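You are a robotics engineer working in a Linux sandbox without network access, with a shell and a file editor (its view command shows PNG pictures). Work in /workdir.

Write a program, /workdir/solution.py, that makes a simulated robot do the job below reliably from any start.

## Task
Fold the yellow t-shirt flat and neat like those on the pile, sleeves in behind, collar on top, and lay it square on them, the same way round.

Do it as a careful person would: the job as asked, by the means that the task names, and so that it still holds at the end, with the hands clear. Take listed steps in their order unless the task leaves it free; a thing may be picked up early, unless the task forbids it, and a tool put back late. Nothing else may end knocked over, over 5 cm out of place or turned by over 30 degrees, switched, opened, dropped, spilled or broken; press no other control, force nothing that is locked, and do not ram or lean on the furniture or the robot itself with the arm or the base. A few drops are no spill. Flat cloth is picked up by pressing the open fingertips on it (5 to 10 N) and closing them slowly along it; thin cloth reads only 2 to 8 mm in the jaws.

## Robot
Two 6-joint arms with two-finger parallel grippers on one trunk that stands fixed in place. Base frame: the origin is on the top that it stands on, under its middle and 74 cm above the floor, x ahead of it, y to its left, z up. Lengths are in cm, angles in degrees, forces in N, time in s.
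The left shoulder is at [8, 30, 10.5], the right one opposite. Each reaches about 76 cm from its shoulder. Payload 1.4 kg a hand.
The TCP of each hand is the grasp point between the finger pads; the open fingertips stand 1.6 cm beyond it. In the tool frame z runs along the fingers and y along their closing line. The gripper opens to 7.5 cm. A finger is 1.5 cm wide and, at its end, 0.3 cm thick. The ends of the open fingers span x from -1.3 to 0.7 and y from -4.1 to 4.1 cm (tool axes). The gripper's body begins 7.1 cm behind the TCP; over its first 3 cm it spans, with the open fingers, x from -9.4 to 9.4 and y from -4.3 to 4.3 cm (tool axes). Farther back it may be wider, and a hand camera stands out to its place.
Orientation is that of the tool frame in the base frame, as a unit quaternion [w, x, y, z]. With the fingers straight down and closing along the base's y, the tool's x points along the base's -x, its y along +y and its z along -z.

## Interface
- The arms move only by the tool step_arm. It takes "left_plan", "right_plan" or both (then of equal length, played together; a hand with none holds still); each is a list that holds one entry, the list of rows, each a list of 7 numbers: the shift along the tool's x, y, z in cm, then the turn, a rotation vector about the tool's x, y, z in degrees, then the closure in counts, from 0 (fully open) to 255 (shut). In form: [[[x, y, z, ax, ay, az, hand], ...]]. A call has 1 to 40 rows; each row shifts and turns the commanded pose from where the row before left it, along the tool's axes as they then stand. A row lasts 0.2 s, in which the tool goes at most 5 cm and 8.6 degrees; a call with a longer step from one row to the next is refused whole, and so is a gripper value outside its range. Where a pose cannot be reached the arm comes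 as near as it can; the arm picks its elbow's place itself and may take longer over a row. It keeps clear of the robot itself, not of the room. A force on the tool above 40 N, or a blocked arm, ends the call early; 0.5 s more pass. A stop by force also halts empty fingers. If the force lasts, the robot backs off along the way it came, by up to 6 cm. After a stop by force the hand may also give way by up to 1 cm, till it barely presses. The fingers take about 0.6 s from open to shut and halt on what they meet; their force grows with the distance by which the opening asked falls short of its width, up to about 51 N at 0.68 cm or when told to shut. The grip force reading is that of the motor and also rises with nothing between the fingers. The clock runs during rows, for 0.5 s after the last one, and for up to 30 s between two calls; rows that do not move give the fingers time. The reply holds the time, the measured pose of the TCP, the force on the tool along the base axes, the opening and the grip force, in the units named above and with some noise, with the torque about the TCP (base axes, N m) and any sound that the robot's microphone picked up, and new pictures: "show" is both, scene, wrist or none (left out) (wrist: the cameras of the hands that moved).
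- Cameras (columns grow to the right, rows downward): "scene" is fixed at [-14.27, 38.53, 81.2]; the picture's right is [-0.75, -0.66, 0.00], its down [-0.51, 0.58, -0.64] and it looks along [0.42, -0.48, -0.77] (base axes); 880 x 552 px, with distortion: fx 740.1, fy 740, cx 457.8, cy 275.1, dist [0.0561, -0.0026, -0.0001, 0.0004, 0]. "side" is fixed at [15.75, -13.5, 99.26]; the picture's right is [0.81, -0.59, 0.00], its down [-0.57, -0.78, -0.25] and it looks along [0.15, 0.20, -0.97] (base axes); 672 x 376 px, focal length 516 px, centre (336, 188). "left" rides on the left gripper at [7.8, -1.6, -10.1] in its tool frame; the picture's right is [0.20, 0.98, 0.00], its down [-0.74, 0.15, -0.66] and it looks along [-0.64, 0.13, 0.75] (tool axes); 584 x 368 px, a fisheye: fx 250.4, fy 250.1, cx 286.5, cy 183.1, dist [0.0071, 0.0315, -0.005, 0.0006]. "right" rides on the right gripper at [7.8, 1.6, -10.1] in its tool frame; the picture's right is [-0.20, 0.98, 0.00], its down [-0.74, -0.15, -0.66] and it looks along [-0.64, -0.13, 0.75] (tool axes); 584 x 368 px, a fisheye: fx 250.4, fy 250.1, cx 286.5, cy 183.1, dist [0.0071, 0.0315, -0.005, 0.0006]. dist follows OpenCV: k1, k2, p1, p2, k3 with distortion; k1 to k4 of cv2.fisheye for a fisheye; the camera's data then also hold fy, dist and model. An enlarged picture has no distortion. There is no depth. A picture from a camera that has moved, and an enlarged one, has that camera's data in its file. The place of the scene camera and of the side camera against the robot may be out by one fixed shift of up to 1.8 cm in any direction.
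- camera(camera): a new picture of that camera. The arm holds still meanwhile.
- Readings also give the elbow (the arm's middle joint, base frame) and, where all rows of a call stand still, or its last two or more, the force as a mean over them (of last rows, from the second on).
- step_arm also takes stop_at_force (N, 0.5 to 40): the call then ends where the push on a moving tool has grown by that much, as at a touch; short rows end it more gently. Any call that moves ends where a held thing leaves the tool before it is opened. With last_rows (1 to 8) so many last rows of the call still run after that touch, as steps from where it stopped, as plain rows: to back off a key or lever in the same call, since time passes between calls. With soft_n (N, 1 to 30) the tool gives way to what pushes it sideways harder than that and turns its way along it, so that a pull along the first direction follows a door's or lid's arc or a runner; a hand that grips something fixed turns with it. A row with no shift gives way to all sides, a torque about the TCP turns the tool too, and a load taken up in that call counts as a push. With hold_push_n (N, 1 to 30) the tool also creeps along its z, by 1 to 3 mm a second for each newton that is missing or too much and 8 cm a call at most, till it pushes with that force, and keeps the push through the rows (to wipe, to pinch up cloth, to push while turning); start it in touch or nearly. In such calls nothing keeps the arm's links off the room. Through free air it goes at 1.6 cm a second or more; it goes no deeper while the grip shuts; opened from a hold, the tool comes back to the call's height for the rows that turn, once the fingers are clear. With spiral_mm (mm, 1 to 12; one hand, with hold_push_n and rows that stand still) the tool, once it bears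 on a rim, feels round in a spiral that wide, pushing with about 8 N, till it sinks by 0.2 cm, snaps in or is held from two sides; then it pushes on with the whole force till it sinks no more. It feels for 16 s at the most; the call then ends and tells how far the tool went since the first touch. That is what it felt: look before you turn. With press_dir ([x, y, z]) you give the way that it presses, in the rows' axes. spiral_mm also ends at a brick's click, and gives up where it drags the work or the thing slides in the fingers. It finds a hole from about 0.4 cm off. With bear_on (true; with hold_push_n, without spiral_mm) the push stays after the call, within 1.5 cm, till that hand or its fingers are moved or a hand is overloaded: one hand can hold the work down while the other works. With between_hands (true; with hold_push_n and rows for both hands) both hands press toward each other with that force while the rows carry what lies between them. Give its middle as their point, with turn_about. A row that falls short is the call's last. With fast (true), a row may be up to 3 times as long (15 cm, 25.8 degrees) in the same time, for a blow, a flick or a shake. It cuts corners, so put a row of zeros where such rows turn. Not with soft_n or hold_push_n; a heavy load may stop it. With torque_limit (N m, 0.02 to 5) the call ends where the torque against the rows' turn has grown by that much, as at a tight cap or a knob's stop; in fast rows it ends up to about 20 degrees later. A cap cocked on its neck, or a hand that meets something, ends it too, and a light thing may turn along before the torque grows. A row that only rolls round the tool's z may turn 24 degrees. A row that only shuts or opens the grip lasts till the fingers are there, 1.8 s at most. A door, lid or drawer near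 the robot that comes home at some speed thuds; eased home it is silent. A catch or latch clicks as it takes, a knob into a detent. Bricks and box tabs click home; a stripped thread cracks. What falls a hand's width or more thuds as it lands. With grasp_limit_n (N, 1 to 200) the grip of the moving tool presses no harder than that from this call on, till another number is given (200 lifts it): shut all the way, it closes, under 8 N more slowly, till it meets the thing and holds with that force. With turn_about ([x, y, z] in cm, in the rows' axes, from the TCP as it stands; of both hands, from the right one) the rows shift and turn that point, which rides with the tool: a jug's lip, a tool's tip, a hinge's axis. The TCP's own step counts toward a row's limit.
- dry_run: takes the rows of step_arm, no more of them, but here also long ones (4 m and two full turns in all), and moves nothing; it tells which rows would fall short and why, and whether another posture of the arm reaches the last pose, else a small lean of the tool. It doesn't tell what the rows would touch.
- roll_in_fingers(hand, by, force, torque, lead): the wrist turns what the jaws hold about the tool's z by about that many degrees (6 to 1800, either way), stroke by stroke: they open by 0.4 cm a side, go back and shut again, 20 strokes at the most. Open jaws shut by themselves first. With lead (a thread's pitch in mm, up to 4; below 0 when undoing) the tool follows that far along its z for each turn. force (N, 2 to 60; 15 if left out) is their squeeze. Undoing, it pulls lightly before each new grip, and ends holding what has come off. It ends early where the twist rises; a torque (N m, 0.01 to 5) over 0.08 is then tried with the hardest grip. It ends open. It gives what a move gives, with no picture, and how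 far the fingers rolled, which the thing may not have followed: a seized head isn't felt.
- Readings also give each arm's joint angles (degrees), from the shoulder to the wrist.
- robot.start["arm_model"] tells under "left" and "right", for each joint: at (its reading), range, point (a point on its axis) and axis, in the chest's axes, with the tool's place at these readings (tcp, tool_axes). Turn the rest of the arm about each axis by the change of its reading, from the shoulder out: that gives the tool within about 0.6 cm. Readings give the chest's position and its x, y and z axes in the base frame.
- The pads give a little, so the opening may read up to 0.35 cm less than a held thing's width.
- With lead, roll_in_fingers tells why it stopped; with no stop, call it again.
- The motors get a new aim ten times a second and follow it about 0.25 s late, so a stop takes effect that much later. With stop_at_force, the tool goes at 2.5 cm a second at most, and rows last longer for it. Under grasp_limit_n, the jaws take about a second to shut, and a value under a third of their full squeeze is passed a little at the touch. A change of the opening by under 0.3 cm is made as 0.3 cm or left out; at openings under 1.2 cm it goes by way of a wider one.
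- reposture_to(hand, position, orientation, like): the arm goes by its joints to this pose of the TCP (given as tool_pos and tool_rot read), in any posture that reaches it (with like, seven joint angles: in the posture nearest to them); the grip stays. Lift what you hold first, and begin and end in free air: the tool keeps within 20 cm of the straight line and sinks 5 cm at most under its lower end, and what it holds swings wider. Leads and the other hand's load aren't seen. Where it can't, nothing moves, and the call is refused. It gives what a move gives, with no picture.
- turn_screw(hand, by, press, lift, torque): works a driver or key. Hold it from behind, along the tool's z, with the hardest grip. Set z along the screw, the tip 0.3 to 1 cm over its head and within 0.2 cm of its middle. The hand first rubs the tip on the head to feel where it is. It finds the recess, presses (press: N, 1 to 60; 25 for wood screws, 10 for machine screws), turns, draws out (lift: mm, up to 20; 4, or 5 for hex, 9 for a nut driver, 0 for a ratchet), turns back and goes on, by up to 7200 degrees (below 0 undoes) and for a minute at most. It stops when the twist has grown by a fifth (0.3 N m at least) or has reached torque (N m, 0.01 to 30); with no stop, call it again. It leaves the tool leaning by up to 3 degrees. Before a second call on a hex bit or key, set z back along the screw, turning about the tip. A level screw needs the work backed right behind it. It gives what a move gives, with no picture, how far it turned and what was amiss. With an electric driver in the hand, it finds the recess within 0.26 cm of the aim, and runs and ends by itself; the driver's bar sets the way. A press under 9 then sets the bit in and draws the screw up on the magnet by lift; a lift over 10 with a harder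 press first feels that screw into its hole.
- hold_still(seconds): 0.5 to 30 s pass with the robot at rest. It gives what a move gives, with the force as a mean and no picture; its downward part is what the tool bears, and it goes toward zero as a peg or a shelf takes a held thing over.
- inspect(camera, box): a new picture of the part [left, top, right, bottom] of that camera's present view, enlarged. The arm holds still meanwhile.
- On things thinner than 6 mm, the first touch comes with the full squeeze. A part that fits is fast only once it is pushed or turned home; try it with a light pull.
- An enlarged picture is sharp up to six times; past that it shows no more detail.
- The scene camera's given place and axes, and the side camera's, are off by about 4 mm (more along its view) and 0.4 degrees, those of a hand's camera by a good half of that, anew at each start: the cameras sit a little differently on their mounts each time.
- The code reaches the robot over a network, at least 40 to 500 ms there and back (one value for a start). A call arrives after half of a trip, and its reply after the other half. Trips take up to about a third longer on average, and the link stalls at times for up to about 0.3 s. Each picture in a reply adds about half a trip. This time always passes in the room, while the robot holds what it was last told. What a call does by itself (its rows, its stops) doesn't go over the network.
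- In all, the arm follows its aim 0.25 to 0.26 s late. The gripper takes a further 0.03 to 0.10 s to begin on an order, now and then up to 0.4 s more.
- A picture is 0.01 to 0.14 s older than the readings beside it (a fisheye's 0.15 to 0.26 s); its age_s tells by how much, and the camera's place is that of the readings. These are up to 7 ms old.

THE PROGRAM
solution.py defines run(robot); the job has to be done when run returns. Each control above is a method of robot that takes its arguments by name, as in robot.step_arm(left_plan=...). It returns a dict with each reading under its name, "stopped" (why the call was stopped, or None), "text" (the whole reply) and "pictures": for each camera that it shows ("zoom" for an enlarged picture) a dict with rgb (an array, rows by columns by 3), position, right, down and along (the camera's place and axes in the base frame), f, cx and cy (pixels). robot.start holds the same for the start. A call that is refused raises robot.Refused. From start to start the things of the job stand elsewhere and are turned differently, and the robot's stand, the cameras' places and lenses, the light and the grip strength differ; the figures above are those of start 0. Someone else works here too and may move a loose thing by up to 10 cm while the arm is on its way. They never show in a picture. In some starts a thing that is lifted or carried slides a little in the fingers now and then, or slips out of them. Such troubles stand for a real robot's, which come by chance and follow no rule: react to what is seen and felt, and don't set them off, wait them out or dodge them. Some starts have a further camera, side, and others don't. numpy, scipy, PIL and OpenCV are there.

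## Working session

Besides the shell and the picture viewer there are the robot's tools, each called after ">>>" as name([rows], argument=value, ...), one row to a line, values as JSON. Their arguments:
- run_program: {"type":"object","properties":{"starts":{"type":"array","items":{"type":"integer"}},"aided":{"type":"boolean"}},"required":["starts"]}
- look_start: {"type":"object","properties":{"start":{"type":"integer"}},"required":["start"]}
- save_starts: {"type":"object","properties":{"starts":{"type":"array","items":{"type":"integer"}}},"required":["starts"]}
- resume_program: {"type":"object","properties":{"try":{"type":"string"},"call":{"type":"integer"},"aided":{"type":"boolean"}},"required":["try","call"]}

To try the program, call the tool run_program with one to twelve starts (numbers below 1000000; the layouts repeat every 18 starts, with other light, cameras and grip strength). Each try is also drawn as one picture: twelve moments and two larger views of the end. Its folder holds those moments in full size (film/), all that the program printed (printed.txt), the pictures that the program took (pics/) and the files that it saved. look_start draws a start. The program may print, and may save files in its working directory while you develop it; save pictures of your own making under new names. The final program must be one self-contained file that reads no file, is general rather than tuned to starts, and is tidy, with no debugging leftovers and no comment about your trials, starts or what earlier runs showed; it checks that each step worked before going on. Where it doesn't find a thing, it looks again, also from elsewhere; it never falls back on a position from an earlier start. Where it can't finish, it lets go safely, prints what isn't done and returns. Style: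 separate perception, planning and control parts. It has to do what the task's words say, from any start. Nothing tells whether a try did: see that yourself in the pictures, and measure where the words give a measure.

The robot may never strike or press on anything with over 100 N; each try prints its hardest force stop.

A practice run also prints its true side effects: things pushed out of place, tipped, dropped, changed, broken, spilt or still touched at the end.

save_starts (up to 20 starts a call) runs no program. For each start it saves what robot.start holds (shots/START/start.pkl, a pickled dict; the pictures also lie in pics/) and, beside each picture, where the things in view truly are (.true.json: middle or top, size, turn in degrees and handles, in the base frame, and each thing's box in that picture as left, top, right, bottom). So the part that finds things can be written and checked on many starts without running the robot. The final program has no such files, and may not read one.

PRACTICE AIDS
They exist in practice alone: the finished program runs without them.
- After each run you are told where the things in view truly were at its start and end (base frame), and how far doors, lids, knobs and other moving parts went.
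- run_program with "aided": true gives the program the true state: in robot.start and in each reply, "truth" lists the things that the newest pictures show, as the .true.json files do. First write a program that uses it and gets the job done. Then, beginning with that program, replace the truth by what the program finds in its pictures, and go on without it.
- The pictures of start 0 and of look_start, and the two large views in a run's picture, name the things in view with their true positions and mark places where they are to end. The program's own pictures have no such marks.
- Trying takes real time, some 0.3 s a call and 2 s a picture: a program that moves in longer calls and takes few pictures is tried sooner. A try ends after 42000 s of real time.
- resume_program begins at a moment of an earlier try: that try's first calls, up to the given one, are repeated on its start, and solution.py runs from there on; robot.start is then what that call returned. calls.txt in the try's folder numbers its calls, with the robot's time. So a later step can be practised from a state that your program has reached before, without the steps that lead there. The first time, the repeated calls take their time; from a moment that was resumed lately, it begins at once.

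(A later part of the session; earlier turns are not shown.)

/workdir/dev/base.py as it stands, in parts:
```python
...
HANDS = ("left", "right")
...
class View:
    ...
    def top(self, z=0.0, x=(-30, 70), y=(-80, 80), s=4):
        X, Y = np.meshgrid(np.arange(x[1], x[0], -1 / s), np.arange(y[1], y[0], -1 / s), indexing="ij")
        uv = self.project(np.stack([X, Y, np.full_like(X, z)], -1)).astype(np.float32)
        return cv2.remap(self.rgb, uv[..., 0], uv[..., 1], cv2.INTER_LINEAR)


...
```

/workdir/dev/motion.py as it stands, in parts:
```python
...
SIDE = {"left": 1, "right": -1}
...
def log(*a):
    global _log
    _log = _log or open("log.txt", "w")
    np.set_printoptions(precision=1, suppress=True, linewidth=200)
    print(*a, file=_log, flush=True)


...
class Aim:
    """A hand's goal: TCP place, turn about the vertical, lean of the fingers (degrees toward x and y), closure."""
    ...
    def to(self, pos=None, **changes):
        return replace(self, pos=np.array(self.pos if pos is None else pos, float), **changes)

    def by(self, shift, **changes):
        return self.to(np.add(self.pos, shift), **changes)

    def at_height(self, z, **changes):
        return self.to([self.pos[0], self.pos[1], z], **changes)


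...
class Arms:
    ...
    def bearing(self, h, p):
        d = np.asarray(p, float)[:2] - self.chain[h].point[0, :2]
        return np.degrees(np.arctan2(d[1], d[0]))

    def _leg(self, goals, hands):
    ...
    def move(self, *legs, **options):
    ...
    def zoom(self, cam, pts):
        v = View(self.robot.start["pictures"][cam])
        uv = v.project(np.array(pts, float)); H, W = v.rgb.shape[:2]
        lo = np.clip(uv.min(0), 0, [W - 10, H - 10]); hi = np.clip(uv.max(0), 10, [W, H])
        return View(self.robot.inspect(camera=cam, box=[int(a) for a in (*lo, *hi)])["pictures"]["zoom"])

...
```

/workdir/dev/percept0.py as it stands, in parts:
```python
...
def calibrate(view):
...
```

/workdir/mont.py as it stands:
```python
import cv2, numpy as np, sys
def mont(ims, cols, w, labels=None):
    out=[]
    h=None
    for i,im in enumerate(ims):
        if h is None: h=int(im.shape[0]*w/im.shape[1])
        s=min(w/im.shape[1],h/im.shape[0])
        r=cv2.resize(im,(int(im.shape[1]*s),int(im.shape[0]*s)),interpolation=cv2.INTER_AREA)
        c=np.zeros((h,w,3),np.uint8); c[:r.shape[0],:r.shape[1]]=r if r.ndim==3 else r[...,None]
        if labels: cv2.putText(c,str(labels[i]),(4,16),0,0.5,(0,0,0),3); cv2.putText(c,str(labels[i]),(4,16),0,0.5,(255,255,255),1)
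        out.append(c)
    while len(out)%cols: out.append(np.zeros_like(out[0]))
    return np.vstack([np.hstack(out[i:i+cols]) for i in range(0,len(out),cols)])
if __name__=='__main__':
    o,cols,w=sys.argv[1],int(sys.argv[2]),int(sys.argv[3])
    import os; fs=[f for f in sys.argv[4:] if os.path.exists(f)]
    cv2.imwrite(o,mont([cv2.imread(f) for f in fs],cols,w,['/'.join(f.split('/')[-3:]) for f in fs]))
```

View /workdir/tmp/a.jpg

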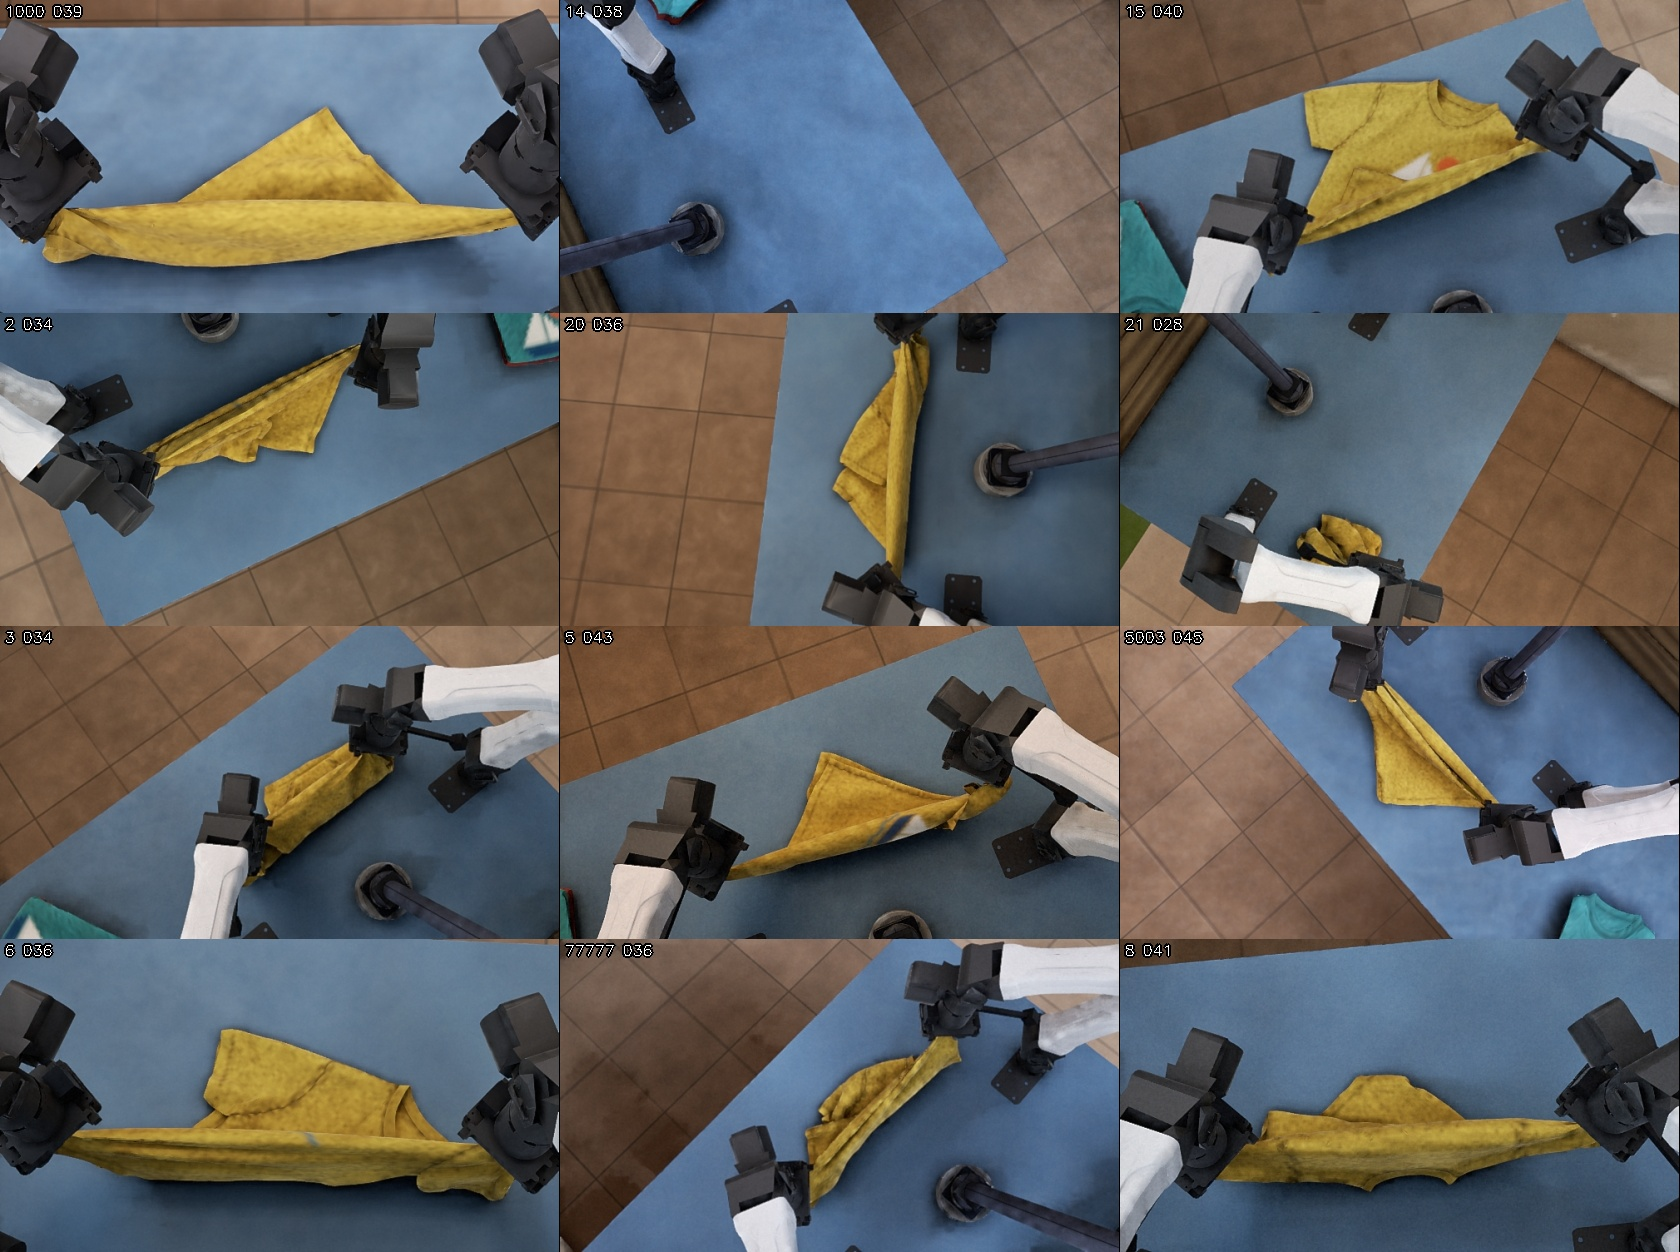

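```bash
cd /workdir && cat > devlib.py <<'EOF'
import json,cv2,pickle,glob,sys,os,numpy as np
exec(open('/workdir/dev/base.py').read()); exec(open('/workdir/dev/percept0.py').read())
from mont import mont
def load(f):
    j=json.load(open(f[:-4]+'.json')); j['rgb']=cv2.imread(f)[...,::-1].copy(); return j
EOF
cat runs/006_start15/pics/040_zoom.json; ls runs/006_start15/pics runs/006_start15; python - <<'EOF'
exec(open('/workdir/devlib.py').read())
ims=[]
for s,f in (('15','040'),('6','036'),('5','043'),('5003','045')):
    d=f'runs/006_start{s}/pics/'
    st=pickle.load(open(f'shots/{s}/start.pkl','rb'))
    off=calibrate(View(st['pictures']['side']))
    v=View(load(d+f+'_zoom.png')); v.pos+=off
    t=v.top(0.4,x=(10,50),y=(-30,30),s=14)[...,::-1].copy()
    for x in range(10,51,5): cv2.line(t,(0,(50-x)*14),(840,(50-x)*14),(255,255,255),1); cv2.putText(t,str(x),(2,(50-x)*14),0,.5,(0,0,255))
    for y in range(-30,31,5): cv2.line(t,((30-y)*14,0),((30-y)*14,560),(255,255,255),1); cv2.putText(t,str(y),((30-y)*14,12),0,.5,(0,0,255))
    ims.append(t)
cv2.imwrite('tmp/a.jpg',mont(ims,2,840))
EOF
```

```text
{"position": [4.73, 9.7, 100.74], "right": [-0.3408, -0.9401, 0.0], "down": [-0.9271, 0.3361, -0.1662], "along": [0.1563, -0.0566, -0.9861], "f": 741.1, "cx": 330.5, "cy": 251.7, "age_s": 0.09}runs/006_start15:
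calls.txt
film
film.png
log.txt
pics
printed.txt
solution.py

runs/006_start15/pics:
000_left.json
000_left.png
000_right.json
000_right.png
000_scene.json
000_scene.png
000_side.json
000_side.png
005_zoom.json
005_zoom.png
008_scene.json
008_scene.png
012_zoom.json
012_zoom.png
015_scene.json
015_scene.png
019_zoom.json
019_zoom.png
022_scene.json
022_scene.png
024_zoom.json
024_zoom.png
037_scene.json
037_scene.png
038_left.json
038_left.png
040_zoom.json
040_zoom.png
041_scene.json
041_scene.png
```

View /workdir/tmp/a.jpg

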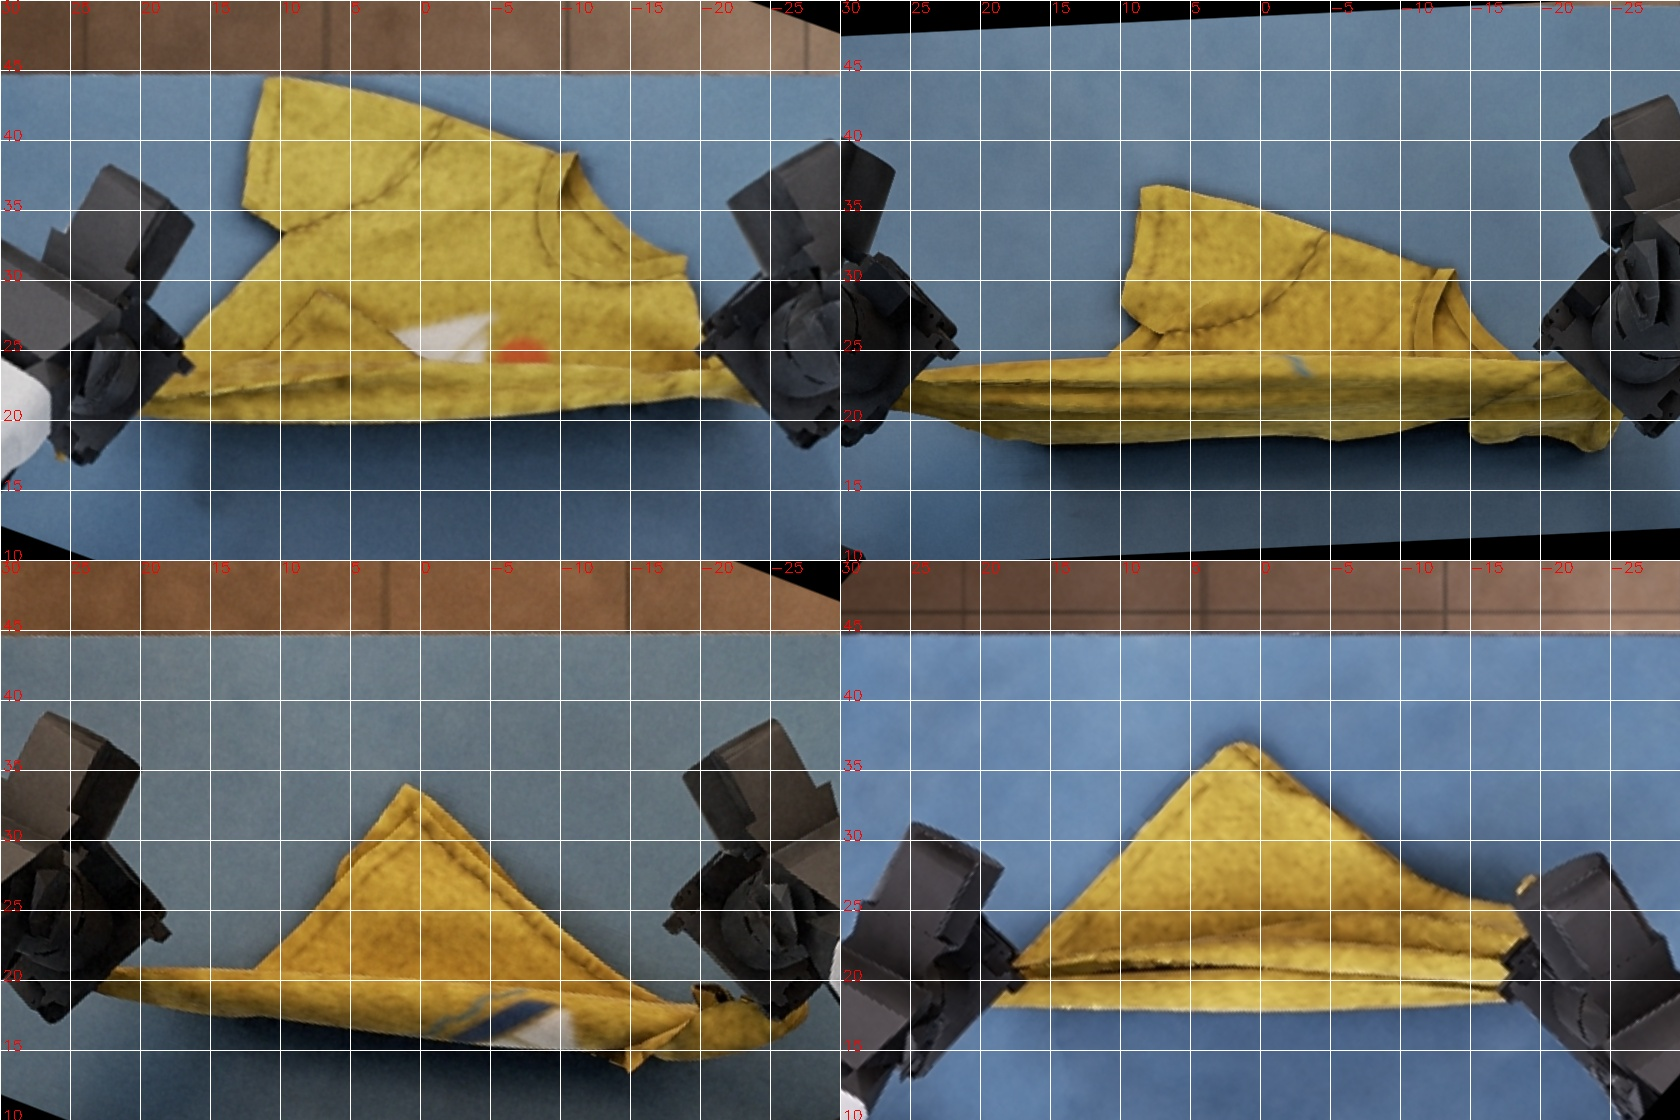

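```bash
cd /workdir && for s in 1000 2 20 3 5 5003 6 77777 8; do echo "== $s"; grep truth runs/006_start$s/log.txt | tail -2 | cut -c1-200; grep " aim " runs/006_start$s/log.txt | tail -2 | cut -c1-120; done; python - <<'EOF'
exec(open('/workdir/devlib.py').read())
st=pickle.load(open('shots/0/start.pkl','rb'))
m=st['arm_model']['left']
for k in m: print(k,np.round(m[k],2).tolist())
ims=[];L=[]
for s in '1000 2 20 3 5 5003 6 77777 8 15'.split():
    f=sorted(glob.glob(f'runs/006_start{s}/pics/*_scene.png'))[-2]; ims.append(cv2.imread(f)); L.append(s)
for s in '5 15'.split():
    f=sorted(glob.glob(f'runs/006_start{s}/pics/*_left.png'))[-1]; ims.append(cv2.imread(f)); L.append(s)
cv2.imwrite('tmp/a.jpg',mont(ims,3,520,L))
EOF
```

```text
== 1000
      truth [[33.6, -5.8, 0.2], [18.6, -25.1, 7.4], [26.8, -0.9, 0.1], [18.8, 24.7, 1.7]] neck [17.6, 20.2, 2.9] open 0.29 top 9.2
      truth [[33.6, -5.8, 0.2], [18.7, -25.1, 7.4], [26.8, -0.9, 0.1], [18.9, 24.7, 1.7]] neck [17.7, 20.2, 3.0] open 0.29 top 9.2
    left aim [38.  26.2 40. ] err [ 0.1 -1.  -0.7] [-1.7  1.8 -0.9] w 0.59 F [1.2, -3.8, 4.3]
    right aim [ 38.  -26.2  40. ] err [ 0.1  1.2 -0.6] [1.6 1.3 1.7] w 0.23 F [2.1, 3.8, 3.0]
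== 2
      truth [[19.2, 24.3, 6.3], [27.0, 7.5, 0.1], [21.3, -21.5, 2.7], [27.5, -4.8, 0.1]] neck [20.1, -22.6, 8.5] open 0.27 top 9.9
      truth [[19.2, 24.3, 6.3], [27.0, 7.5, 0.1], [21.3, -21.4, 2.7], [27.5, -4.8, 0.1]] neck [20.1, -22.6, 8.5] open 0.27 top 9.9
    left aim [38.  26.7 40. ] err [ 0.7 -2.6 -0.3] [-4.6  0.6 -3.2] w 0.24 F [2.0, -6.5, 4.2]
    right aim [ 38.  -26.7  40. ] err [ 0.3  2.3 -0.9] [2.9 2.7 4.3] w 0.38 F [1.1, 6.9, 4.0]
== 20
      truth [[28.9, 7.4, 0.5], [19.3, 25.5, 5.8], [31.0, -0.2, 0.5], [21.5, -23.0, 0.2]] neck [17.5, -21.6, 1.9] open 0.32 top 7.5
      truth [[28.9, 7.4, 0.5], [19.5, 25.5, 5.8], [31.0, -0.2, 0.5], [21.5, -23.0, 0.2]] neck [17.6, -21.5, 2.0] open 0.32 top 7.5
    left aim [38.  29.2 40. ] err [ 0.5 -2.9 -0.1] [-4.6 -0.7 -5.1] w 0.37 F [-1.8, -7.8, -4.2]
    right aim [ 38.  -29.2  40. ] err [ 0.3  2.9 -0.8] [4.4 1.9 5.6] w 0.47 F [0.9, 7.7, 2.8]
== 3
      truth [[19.1, -18.3, 0.2], [28.0, 4.3, 0.2], [16.5, 16.3, 4.8], [23.8, -19.9, 1.6]] neck [24.7, 5.5, 1.2] open 0.25 top 8.8
      truth [[19.1, -18.3, 0.2], [28.0, 4.3, 0.2], [16.5, 16.3, 4.8], [23.8, -19.9, 1.7]] neck [24.7, 5.5, 1.2] open 0.26 top 8.8
    left aim [38.  19.8 40. ] err [ 0.  -2.8 -0. ] [-3.9  0.5 -4.9] w 0.36 F [-3.3, -7.0, -6.1]
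    right aim [ 38.  -19.8  40. ] err [ 0.4  3.2 -0.3] [4.4 0.7 5.5] w 0.67 F [1.6, 8.9, 4.9]
== 5
      truth [[31.6, 0.7, 1.0], [18.5, 23.7, 6.0], [32.9, 0.3, 0.1], [18.2, -22.4, 7.1]] neck [14.9, -11.4, 2.6] open 0.27 top 9.7
      truth [[31.6, 0.7, 1.0], [18.6, 23.7, 6.0], [32.9, 0.3, 0.1], [18.3, -22.4, 7.1]] neck [14.9, -11.4, 2.6] open 0.27 top 9.7
    left aim [38.  24.7 40. ] err [ 0.1 -1.2 -0.9] [-1.5  2.  -1.9] w 0.23 F [2.2, -4.0, 4.2]
    right aim [ 38.  -24.7  40. ] err [ 0.1  1.1 -0.4] [2.1 1.4 0.7] w 0.35 F [1.8, 4.1, 5.0]
== 5003
      truth [[39.4, 22.2, 36.9], [44.7, -2.3, 22.3], [42.5, -24.1, 39.4], [42.3, -10.6, 27.5]] neck [42.1, -20.5, 39.8] open 0.18 top 46.1
      truth [[18.1, 22.9, 5.9], [37.0, 1.8, 0.9], [22.7, -24.4, 3.8], [28.1, -9.2, 0.1]] neck [21.9, -20.7, 4.4] open 0.32 top 12.1
    left aim [38.  24.2 40. ] err [ 0.3 -1.6 -0.6] [-2.2  1.8 -1.4] w 0.18 F [1.6, -5.0, 3.5]
    right aim [ 38.  -24.2  40. ] err [ 0.1  1.1 -1. ] [1.5 2.1 1.3] w 0.72 F [1.7, 4.0, 2.6]
== 6
      truth [[37.2, 26.4, 38.5], [37.8, 6.7, 24.1], [39.0, -24.1, 34.4], [42.3, 6.6, 17.1]] neck [40.9, -16.5, 27.7] open 0.17 top 42.7
      truth [[17.4, 26.9, 7.1], [28.1, 6.7, 0.2], [18.4, -24.5, 2.0], [36.4, 7.2, 0.3]] neck [26.0, -16.7, 0.2] open 0.35 top 9.1
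    left aim [38.  27.8 40. ] err [ 0.1 -2.1 -0.7] [-3.   1.7 -3.5] w 0.39 F [2.7, -5.9, 2.8]
    right aim [ 38.  -27.8  40. ] err [ 0.5  1.9 -0.6] [2.4 1.5 3.5] w 0.45 F [2.2, 5.8, 4.0]
== 77777
      truth [[42.2, 14.0, 36.2], [43.3, 11.2, 27.4], [40.3, -17.0, 36.5], [37.2, 4.2, 17.6]] neck [37.5, -16.3, 32.8] open 0.16 top 43.3
      truth [[20.8, 16.1, 1.4], [29.7, 11.0, 1.2], [20.7, -17.6, 2.8], [28.8, 5.1, 0.1]] neck [19.2, -15.6, 0.4] open 0.25 top 10.3
    left aim [38.  24.6 40. ] err [ 0.3 -2.4 -0.5] [-3.   1.6 -4. ] w 0.45 F [1.8, -7.7, 4.3]
    right aim [ 38.  -24.6  40. ] err [ 0.3  2.6 -0.7] [3.2 1.9 4.3] w 0.6 F [1.7, 7.1, 4.3]
== 8
      truth [[20.4, 24.2, 6.7], [29.4, 2.0, 0.5], [18.4, -24.8, 7.3], [20.0, 24.6, 6.2]] neck [18.1, -0.2, 1.1] open 0.28 top 9.6
      truth [[20.5, 24.2, 6.7], [29.4, 2.0, 0.5], [18.4, -24.8, 7.3], [20.1, 24.6, 6.2]] neck [18.1, -0.2, 1.1] open 0.28 top 9.6
    left aim [38. 26. 40.] err [ 0.2 -1.3 -0.8] [-1.9  1.9 -1.9] w 0.27 F [0.5, -4.9, 3.6]
    right aim [ 38. -26.  40.] err [-0.1  1.4 -0.6] [1.9 2.  2.3] w 0.36 F [1.9, 4.1, 3.5]
at [0.51, 25.22, 0.0, 76.37, 79.22, 89.39, 0.92]
range [[-148.0, 173.0], [-88.0, 118.0], [0.0, 0.0], [2.0, 175.0], [-88.0, 88.0], [2.0, 178.0], [-118.0, 118.0]]
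point [[6.0, 30.0, -4.09], [8.0, 29.98, 0.0], [8.0, 29.98, 0.0], [19.25, 29.88, 23.89], [44.45, 29.65, 24.85], [48.3, 29.62, 17.39], [44.3, 29.62, 13.92]]
axis [[0.0, 0.0, -1.0], [0.01, 1.0, 0.0], [0.0, 0.0, 0.0], [0.01, 1.0, 0.0], [0.01, 1.0, 0.0], [1.0, -0.01, -0.01], [0.01, 0.01, 1.0]]Traceback (most recent call last):
  File "<stdin>", line 4, in <module>
    return _wrapfunc(a, 'round', decimals=decimals, out=out)
    return _wrapit(obj, method, *args, **kwds)
    result = getattr(arr, method)(*args, **kwds)
numpy._core._exceptions._UFuncOutputCastingError: Cannot cast ufunc 'multiply' output from dtype('float64') to dtype('bool') with casting rule 'same_kind'
```

View /workdir/tmp/a.jpg

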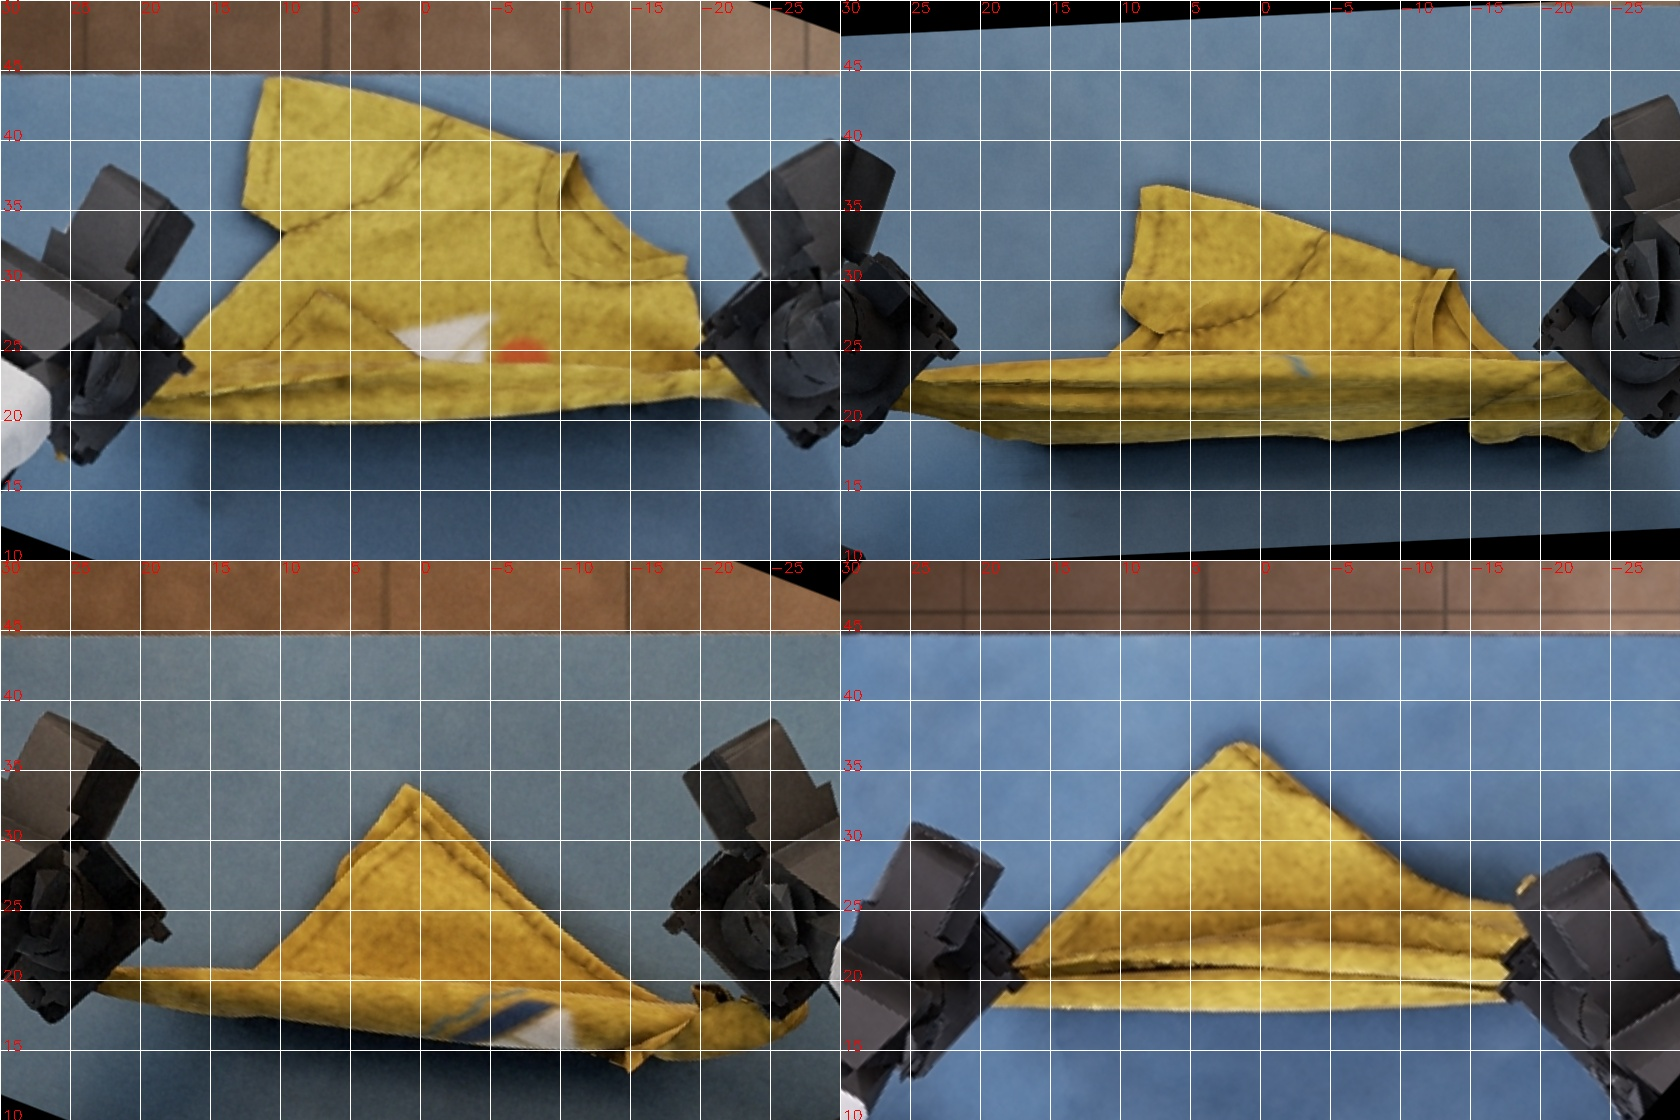

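```bash
cd /workdir && python - <<'EOF'
exec(open('/workdir/devlib.py').read())
st=pickle.load(open('shots/0/start.pkl','rb'))
m=st['arm_model']['left']
for k in list(m)[4:]: print(k,m[k])
ims=[];L=[]
for s in '1000 2 20 3 5 5003 6 77777 8 15'.split():
    f=sorted(glob.glob(f'runs/006_start{s}/pics/*_scene.png'))[-2]; ims.append(cv2.imread(f)); L.append(s)
for s in '5 15'.split():
    f=sorted(glob.glob(f'runs/006_start{s}/pics/*_left.png'))[-1]; ims.append(cv2.imread(f)); L.append(s)
cv2.imwrite('tmp/a.jpg',mont(ims,3,520,L))
EOF
```

```text
slides [False, False, False, False, False, False, False]
tcp [39.71, 29.45, 0.88]
tool_axes [[-0.9999, -0.0071, 0.0142], [-0.0072, 0.9999, -0.0105], [-0.0141, -0.0106, -0.9998]]
```

View /workdir/tmp/a.jpg

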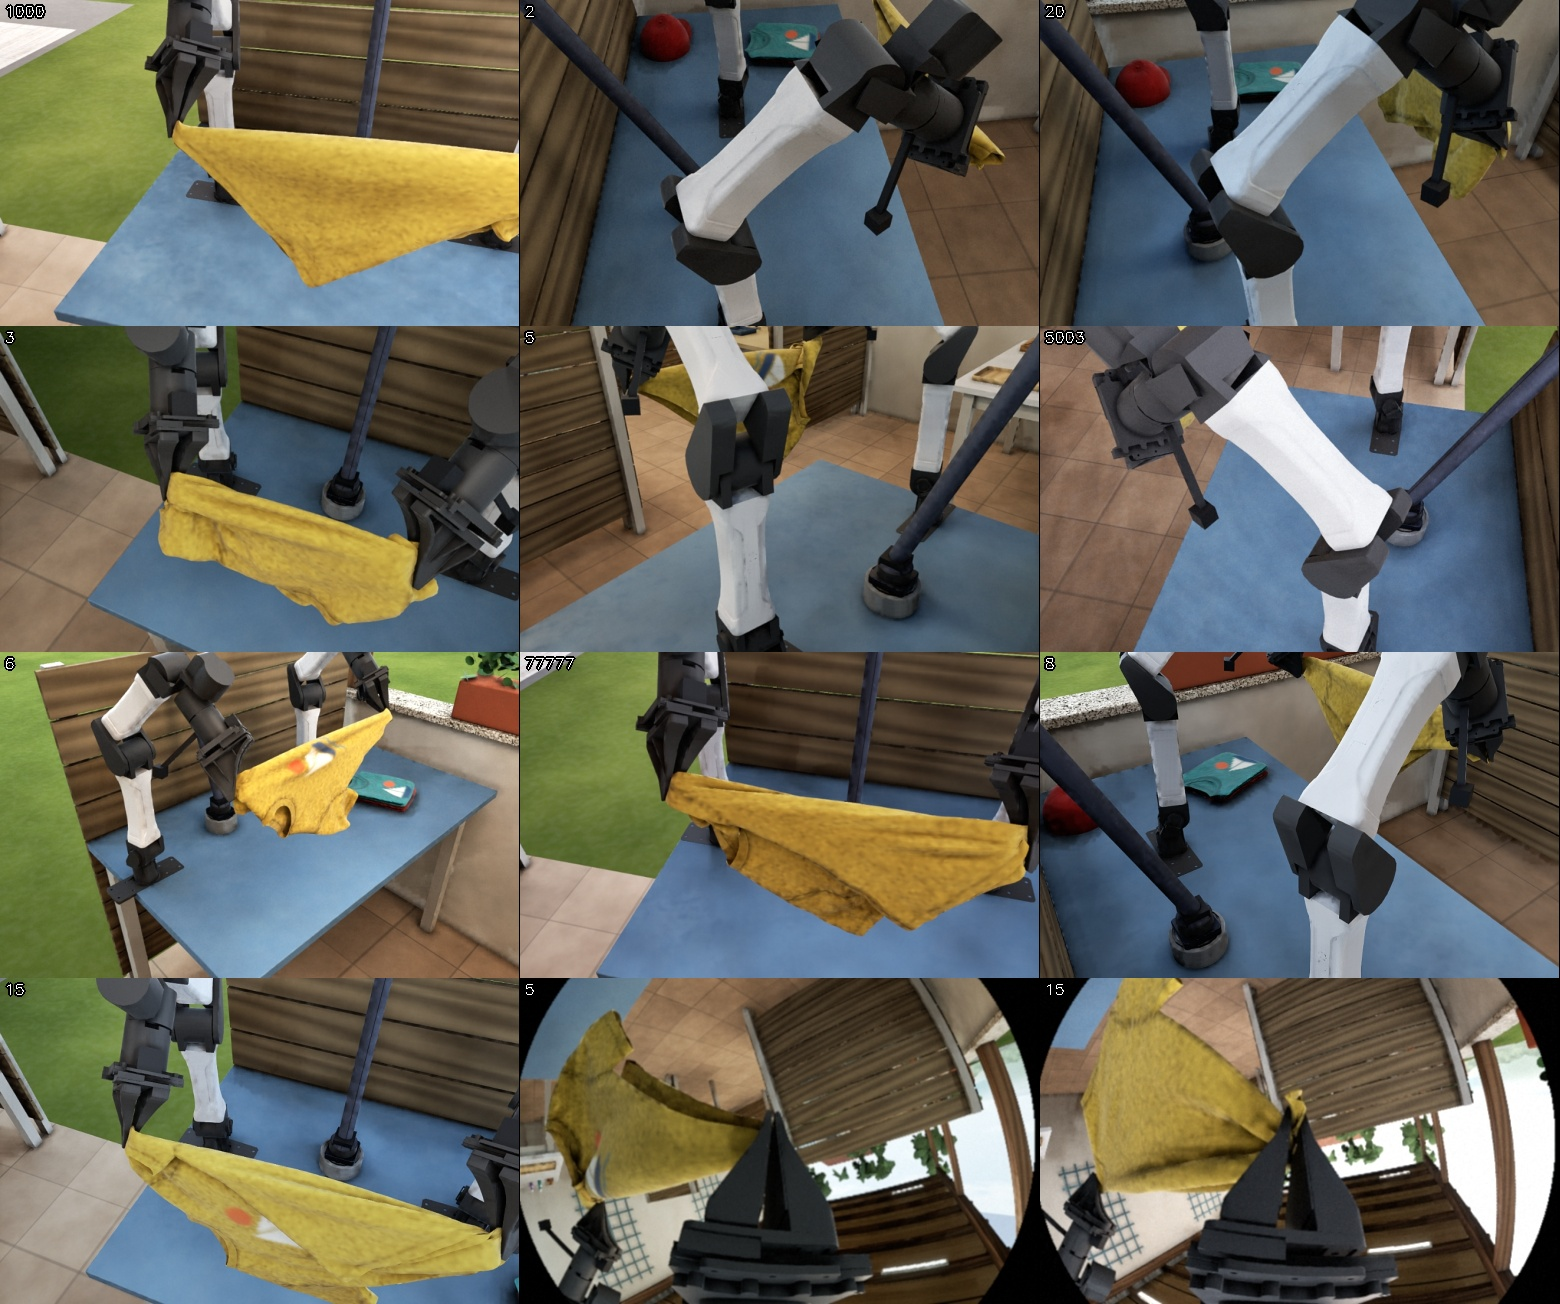

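```bash
cd /workdir && cat > dev/e5.py <<'EOF'
import os,re,pickle
def dry(A,*legs):
    keep=dict(A.sent),dict(A.aim)
    hands=[h for h in HANDS if any(h in l for l in legs)]
    rows={h:[] for h in hands}
    for leg in legs:
        for h,r in A._leg(dict(leg,speed=70,spin=25),hands).items(): rows[h]+=r
    A.sent,A.aim=keep
    try: r=A.robot.dry_run(**{h+'_plan':[v[:40]] for h,v in rows.items()})
    except A.robot.Refused as e: return 'REFUSED '+str(e)
    return r['text']
def run(robot):
    A=Arms(robot); k=int(os.getcwd().split('start')[-1]); out=[]
    A.move({h:Aim([32,SIDE[h]*28,12]) for h in HANDS})
    t=time.time()
    if k<5:
        rel=[-90,-45,0,45,90][k]
        for x in (3,6,9,12,15,18):
            for y in range(-15,31,3):
                a=Aim(np.array([x,y,1.8]),A.bearing('left',[x,y])+rel)
                if np.hypot(x-6,y-30)<7 or np.hypot(x,y)<7: continue
                r=dry(A,{'left':a.to([max(x,22),min(y,15) if x<13 else y,10])},{'left':a.at_height(10)},{'left':a}); out.append((rel,x,y,r)); log(rel,x,y,r)
    else:
        for sep in (4,7,10,13,16,19,22):
            for lean in (0,20,40):
                for yaw in (0,45,90):
                    if k==5: pl,pr,d=[30,sep/2],[30,-sep/2],np.array([0,-1])
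                    if k==6: pl,pr,d=[30-sep/2,0],[30+sep/2,0],np.array([0,-1])
                    if k==7: pl,pr,d=[18,sep/2],[18,-sep/2],np.array([0,-1])
                    l=Aim(np.r_[pl,1.8],-yaw,d*lean); r=Aim(np.r_[pr,1.8],yaw,-d*lean)
                    res=dry(A,{'left':l.by([0,10,6]),'right':r.by([0,-10,6])},{'left':l,'right':r}); out.append((sep,lean,yaw,res)); log(sep,lean,yaw,res)
    log(time.time()-t)
    pickle.dump(out,open('out.pkl','wb'))
EOF
cat dev/base.py dev/motion.py dev/percept0.py dev/e5.py > solution.py
```

```text
(no output)
```

>>> run_program(starts=[0,1,2,3,4,5,6,7], aided=true)

```text
start 0: the program ran to its end; ended at 26 s after 78 calls; force stops 0; side effects: none; picture: runs/007_start0/film.png
truly, at the start (base frame, cm): yellow t-shirt middle [24.2, 17.5, 3.6], its own corners (two of the hem, then the upper outer ends) [[24.3, 18.5, 2.4], [23.5, 18.8, 0.1], [24.7, 12.7, 0.1], [17.4, 25.2, 0.1]], the middle of its top edge [17.5, 15.3, 0.5], 18% lying open; folded teal t-shirt middle [24.0, 51.3, 3.1], turned 87.0 degrees; folded red t-shirt middle [24.2, 52.4, 1.0], turned 85.0 degrees
truly, at the end (base frame, cm): yellow t-shirt middle [24.2, 17.5, 3.6], its own corners (two of the hem, then the upper outer ends) [[24.3, 18.5, 2.4], [23.5, 18.8, 0.1], [24.7, 12.7, 0.1], [17.4, 25.2, 0.1]], the middle of its top edge [17.5, 15.3, 0.5], 18% lying open; folded teal t-shirt middle [24.0, 51.3, 3.1], turned 87.0 degrees; folded red t-shirt middle [24.2, 52.4, 1.0], turned 85.0 degrees

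start 1: the program ran to its end; ended at 8 s after 78 calls; force stops 0; side effects: none; picture: runs/007_start1/film.png
truly, at the start (base frame, cm): yellow t-shirt middle [21.8, 1.8, 3.6], its own corners (two of the hem, then the upper outer ends) [[22.5, 2.5, 2.4], [22.0, 3.2, 0.1], [19.4, -2.4, 0.1], [20.8, 11.9, 0.1]], the middle of its top edge [15.1, 3.9, 0.5], 18% lying open; folded teal t-shirt middle [29.3, 37.1, 3.1], turned 97.0 degrees; folded red t-shirt middle [29.1, 37.5, 1.0], turned 94.0 degrees
truly, at the end (base frame, cm): yellow t-shirt middle [21.8, 1.8, 3.6], its own corners (two of the hem, then the upper outer ends) [[22.5, 2.5, 2.4], [22.0, 3.2, 0.1], [19.4, -2.4, 0.1], [20.8, 11.9, 0.1]], the middle of its top edge [15.1, 3.9, 0.5], 18% lying open; folded teal t-shirt middle [29.3, 37.1, 3.1], turned 97.0 degrees; folded red t-shirt middle [29.1, 37.5, 1.0], turned 94.0 degrees

start 2: the program ran to its end; ended at 16 s after 78 calls; force stops 0; side effects: none; picture: runs/007_start2/film.png
truly, at the start (base frame, cm): yellow t-shirt middle [18.4, 9.7, 3.6], its own corners (two of the hem, then the upper outer ends) [[18.7, 10.7, 2.4], [17.9, 11.1, 0.1], [18.0, 4.9, 0.1], [13.1, 18.4, 0.1]], the middle of its top edge [11.4, 8.7, 0.5], 18% lying open; folded teal t-shirt middle [22.6, 55.8, 3.1], turned 79.0 degrees; folded red t-shirt middle [22.9, 57.0, 1.0], turned 76.0 degrees
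truly, at the end (base frame, cm): yellow t-shirt middle [18.4, 9.7, 3.6], its own corners (two of the hem, then the upper outer ends) [[18.7, 10.7, 2.4], [17.9, 11.1, 0.1], [18.0, 4.9, 0.1], [13.1, 18.4, 0.1]], the middle of its top edge [11.4, 8.7, 0.5], 18% lying open; folded teal t-shirt middle [22.6, 55.8, 3.1], turned 79.0 degrees; folded red t-shirt middle [22.9, 57.0, 1.0], turned 76.0 degrees

start 3: the program ran to its end; ended at 26 s after 78 calls; force stops 0; side effects: none; picture: runs/007_start3/film.png
truly, at the start (base frame, cm): yellow t-shirt middle [21.1, 12.8, 3.6], its own corners (two of the hem, then the upper outer ends) [[21.9, 13.4, 2.4], [21.5, 14.2, 0.1], [18.1, 9.0, 0.1], [21.6, 23.0, 0.1]], the middle of its top edge [14.7, 15.9, 0.5], 18% lying open; folded teal t-shirt middle [25.7, 53.1, 3.1], turned 115.0 degrees; folded red t-shirt middle [25.5, 54.1, 1.0], turned 113.0 degrees
truly, at the end (base frame, cm): yellow t-shirt middle [21.1, 12.8, 3.6], its own corners (two of the hem, then the upper outer ends) [[21.9, 13.4, 2.4], [21.5, 14.2, 0.1], [18.1, 9.0, 0.1], [21.6, 23.0, 0.1]], the middle of its top edge [14.7, 15.9, 0.5], 18% lying open; folded teal t-shirt middle [25.7, 53.1, 3.1], turned 115.0 degrees; folded red t-shirt middle [25.5, 54.1, 1.0], turned 113.0 degrees

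start 4: the program ran to its end; ended at 14 s after 78 calls; force stops 0; side effects: none; picture: runs/007_start4/film.png
truly, at the start (base frame, cm): yellow t-shirt middle [22.9, 13.6, 3.6], its own corners (two of the hem, then the upper outer ends) [[23.3, 14.5, 2.4], [22.6, 15.0, 0.1], [22.1, 8.8, 0.1], [18.4, 22.8, 0.1]], the middle of its top edge [15.8, 13.2, 0.5], 18% lying open; folded teal t-shirt middle [29.6, 41.6, 3.1], turned 61.0 degrees; folded red t-shirt middle [30.3, 41.8, 1.0], turned 59.0 degrees
truly, at the end (base frame, cm): yellow t-shirt middle [22.9, 13.6, 3.6], its own corners (two of the hem, then the upper outer ends) [[23.3, 14.5, 2.4], [22.6, 15.0, 0.1], [22.1, 8.8, 0.1], [18.4, 22.8, 0.1]], the middle of its top edge [15.8, 13.2, 0.5], 18% lying open; folded teal t-shirt middle [29.6, 41.6, 3.1], turned 61.0 degrees; folded red t-shirt middle [30.3, 41.8, 1.0], turned 59.0 degrees

start 5: the program ran to its end; ended at 12 s after 64 calls; force stops 0; side effects: none; picture: runs/007_start5/film.png
truly, at the start (base frame, cm): yellow t-shirt middle [18.6, 6.3, 3.6], its own corners (two of the hem, then the upper outer ends) [[19.3, 7.0, 2.4], [18.8, 7.7, 0.1], [16.2, 2.1, 0.1], [17.6, 16.4, 0.1]], the middle of its top edge [11.9, 8.4, 0.5], 18% lying open; folded teal t-shirt middle [18.0, 56.5, 3.1], turned 82.0 degrees; folded red t-shirt middle [18.3, 57.9, 1.0], turned 79.0 degrees
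truly, at the end (base frame, cm): yellow t-shirt middle [18.6, 6.3, 3.6], its own corners (two of the hem, then the upper outer ends) [[19.3, 7.0, 2.4], [18.8, 7.7, 0.1], [16.2, 2.1, 0.1], [17.6, 16.4, 0.1]], the middle of its top edge [11.9, 8.4, 0.5], 18% lying open; folded teal t-shirt middle [18.0, 56.5, 3.1], turned 82.0 degrees; folded red t-shirt middle [18.3, 57.9, 1.0], turned 79.0 degrees

start 6: the program ran to its end; ended at 6 s after 64 calls; force stops 0; side effects: none; picture: runs/007_start6/film.png
truly, at the start (base frame, cm): yellow t-shirt middle [27.6, 12.0, 3.6], its own corners (two of the hem, then the upper outer ends) [[28.2, 12.8, 2.4], [27.6, 13.4, 0.1], [25.6, 7.6, 0.1], [25.6, 22.0, 0.1]], the middle of its top edge [20.6, 13.4, 0.5], 18% lying open; folded teal t-shirt middle [22.9, 51.5, 3.1], turned 111.0 degrees; folded red t-shirt middle [22.7, 52.2, 1.0], turned 109.0 degrees
truly, at the end (base frame, cm): yellow t-shirt middle [27.6, 12.0, 3.6], its own corners (two of the hem, then the upper outer ends) [[28.2, 12.8, 2.4], [27.6, 13.4, 0.1], [25.6, 7.6, 0.1], [25.6, 22.0, 0.1]], the middle of its top edge [20.6, 13.4, 0.5], 18% lying open; folded teal t-shirt middle [22.9, 51.5, 3.1], turned 111.0 degrees; folded red t-shirt middle [22.7, 52.2, 1.0], turned 109.0 degrees

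start 7: the program ran to its end; ended at 14 s after 64 calls; force stops 0; side effects: none; picture: runs/007_start7/film.png
truly, at the start (base frame, cm): yellow t-shirt middle [19.2, 14.5, 3.6], its own corners (two of the hem, then the upper outer ends) [[19.7, 15.4, 2.4], [19.1, 16.0, 0.1], [17.9, 9.9, 0.1], [15.8, 24.2, 0.1]], the middle of its top edge [12.2, 15.0, 0.5], 18% lying open; folded teal t-shirt middle [14.0, 50.5, 3.1], turned 65.0 degrees; folded red t-shirt middle [14.6, 50.7, 1.0], turned 63.0 degrees
truly, at the end (base frame, cm): yellow t-shirt middle [19.2, 14.5, 3.6], its own corners (two of the hem, then the upper outer ends) [[19.7, 15.4, 2.4], [19.1, 16.0, 0.1], [17.9, 9.9, 0.1], [15.8, 24.2, 0.1]], the middle of its top edge [12.2, 15.0, 0.5], 18% lying open; folded teal t-shirt middle [14.0, 50.5, 3.1], turned 65.0 degrees; folded red t-shirt middle [14.6, 50.7, 1.0], turned 63.0 degrees
```

```bash
cd /workdir && python - <<'EOF'
import pickle,collections,re
C=collections.Counter()
def code(t):
    if 'body' in t: return 'B'
    if 'other arm' in t: return 'A'
    if 'itself' in t: return 'S'
    if 'short' in t: return 'x'
    return '.'
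for k in range(5):
    o=pickle.load(open(f'runs/007_start{k}/out.pkl','rb'))
    print('rel',o[0][0],'y=-15..30')
    for x in (18,15,12,9,6,3):
        d={y:code(t) for _,xx,y,t in o if xx==x}
        print('%3d'%x,' '.join(d.get(y,' ') for y in range(-15,31,3)))
    for *_,t in o: C[re.sub(r'[-\d.]+','#',t)[:260]]+=1
for k in (5,6,7):
    o=pickle.load(open(f'runs/007_start{k}/out.pkl','rb'))
    print('case',k,'sep 4..22')
    for lean in (0,20,40): print(' lean',lean,'  '.join(''.join(code(t) for s,l,y,t in o if l==lean and y==yaw) for yaw in (0,45,90)))
    for *_,t in o: C[re.sub(r'[-\d.]+','#',t)[:260]]+=1
for t,n in C.most_common(7): print(n,repr(t))
EOF
tail -qn1 runs/007_*/log.txt
```

```text
rel -90 y=-15..30
 18 . . . . . . . . . . . . . . B B
 15 . . . . . . . . . . . B B B B B
 12 B . . B B B B . . . B B B B    
  9 B . . B B B B B B . B B B      
  6 B . B B       B B . x x x      
  3 B . B           x x x x x      
rel -45 y=-15..30
 18 . . . . . . . . . . . . . . B B
 15 A . . . . . . . . . . . B B B B
 12 A . . . . B B B . . . B B B    
  9 A . . . B B B B B . . B B      
  6 A B . B       B B B . B B      
  3 A . B           B B . . B      
rel 0 y=-15..30
 18 A A . . . . . . . . . . B B B B
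 15 . . . . . . . . . . . B B B B B
 12 A . . . . . . . . . B B B B    
  9 A . . . B B B B . . B B B      
  6 A . . B       B B B B B B      
  3 A . B           B B B B B      
rel 45 y=-15..30
 18 A . . . . . . . . . . . . . . .
 15 A . . . . . . . . . . . . . B B
 12 . . . . . . . . . . . . . B    
  9 A . . B B . . . . . . . B      
  6 A B . B       B . . . B B      
  3 A . .           B B B B B      
rel 90 y=-15..30
 18 . . . . . . . . . . . . . . B B
 15 . . . . . . . . . . . . B B B B
 12 . . . . . . . . . . . B B B    
  9 B . . . . . B B . . B B B      
  6 B . . .       . . . B B B      
  3 B . B           B . B B B      
case 5 sep 4..22
 lean 0 AAAA...  AAAAAAA  AAAAAAA
 lean 20 A......  AAA....  AAAA...
 lean 40 .......  .......  .......
case 6 sep 4..22
 lean 0 AAA....  AAAAAAA  AAAAAAA
 lean 20 .......  AAA....  A.A....
 lean 40 .......  .......  .......
case 7 sep 4..22
 lean 0 AA.AA..  AA.AAAA  AAA.AAA
 lean 20 A......  AAA.BBB  AAAA...
 lean 40 ......B  .BBBBBB  .......
331 'every row is in reach'
64 "left hand would fall short: row # (row #: the arm would meet the robot's body; short by # cm and # degrees; no clear posture reaches the last pose from here; it does with the tool turned by [#, #, #] degrees about the base axes)"
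63 'left hand would fall short: row # (row #: the arm would meet the other arm; short by # cm and # degrees; another posture of the arm reaches the last pose)\nright hand would fall short: row # (row #: the arm would meet the other arm; short by # cm and # degrees;'
24 "left hand would fall short: row #, # (row #: the arm would meet the robot's body; short by # cm and # degrees; no clear posture reaches the last pose from here)"
23 "left hand would fall short: row # (row #: the arm would meet the robot's body; short by # cm and # degrees; no clear posture reaches the last pose from here)"
22 "left hand would fall short: row #, # (row #: the arm would meet the robot's body; short by # cm and # degrees; no clear posture reaches the last pose from here; it does with the tool turned by [#, #, #] degrees about the base axes)"
6 'left hand would fall short: row #, #, # (row #: the arm would meet the other arm; short by # cm and # degrees; no clear posture reaches the last pose from here; it does with the tool turned by [#, #, #] degrees about the base axes)'
20.52415657043457
10.519428253173828
13.90481948852539
19.129984855651855
12.954985857009888
12.269903182983398
9.164399862289429
14.46759581565857
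```

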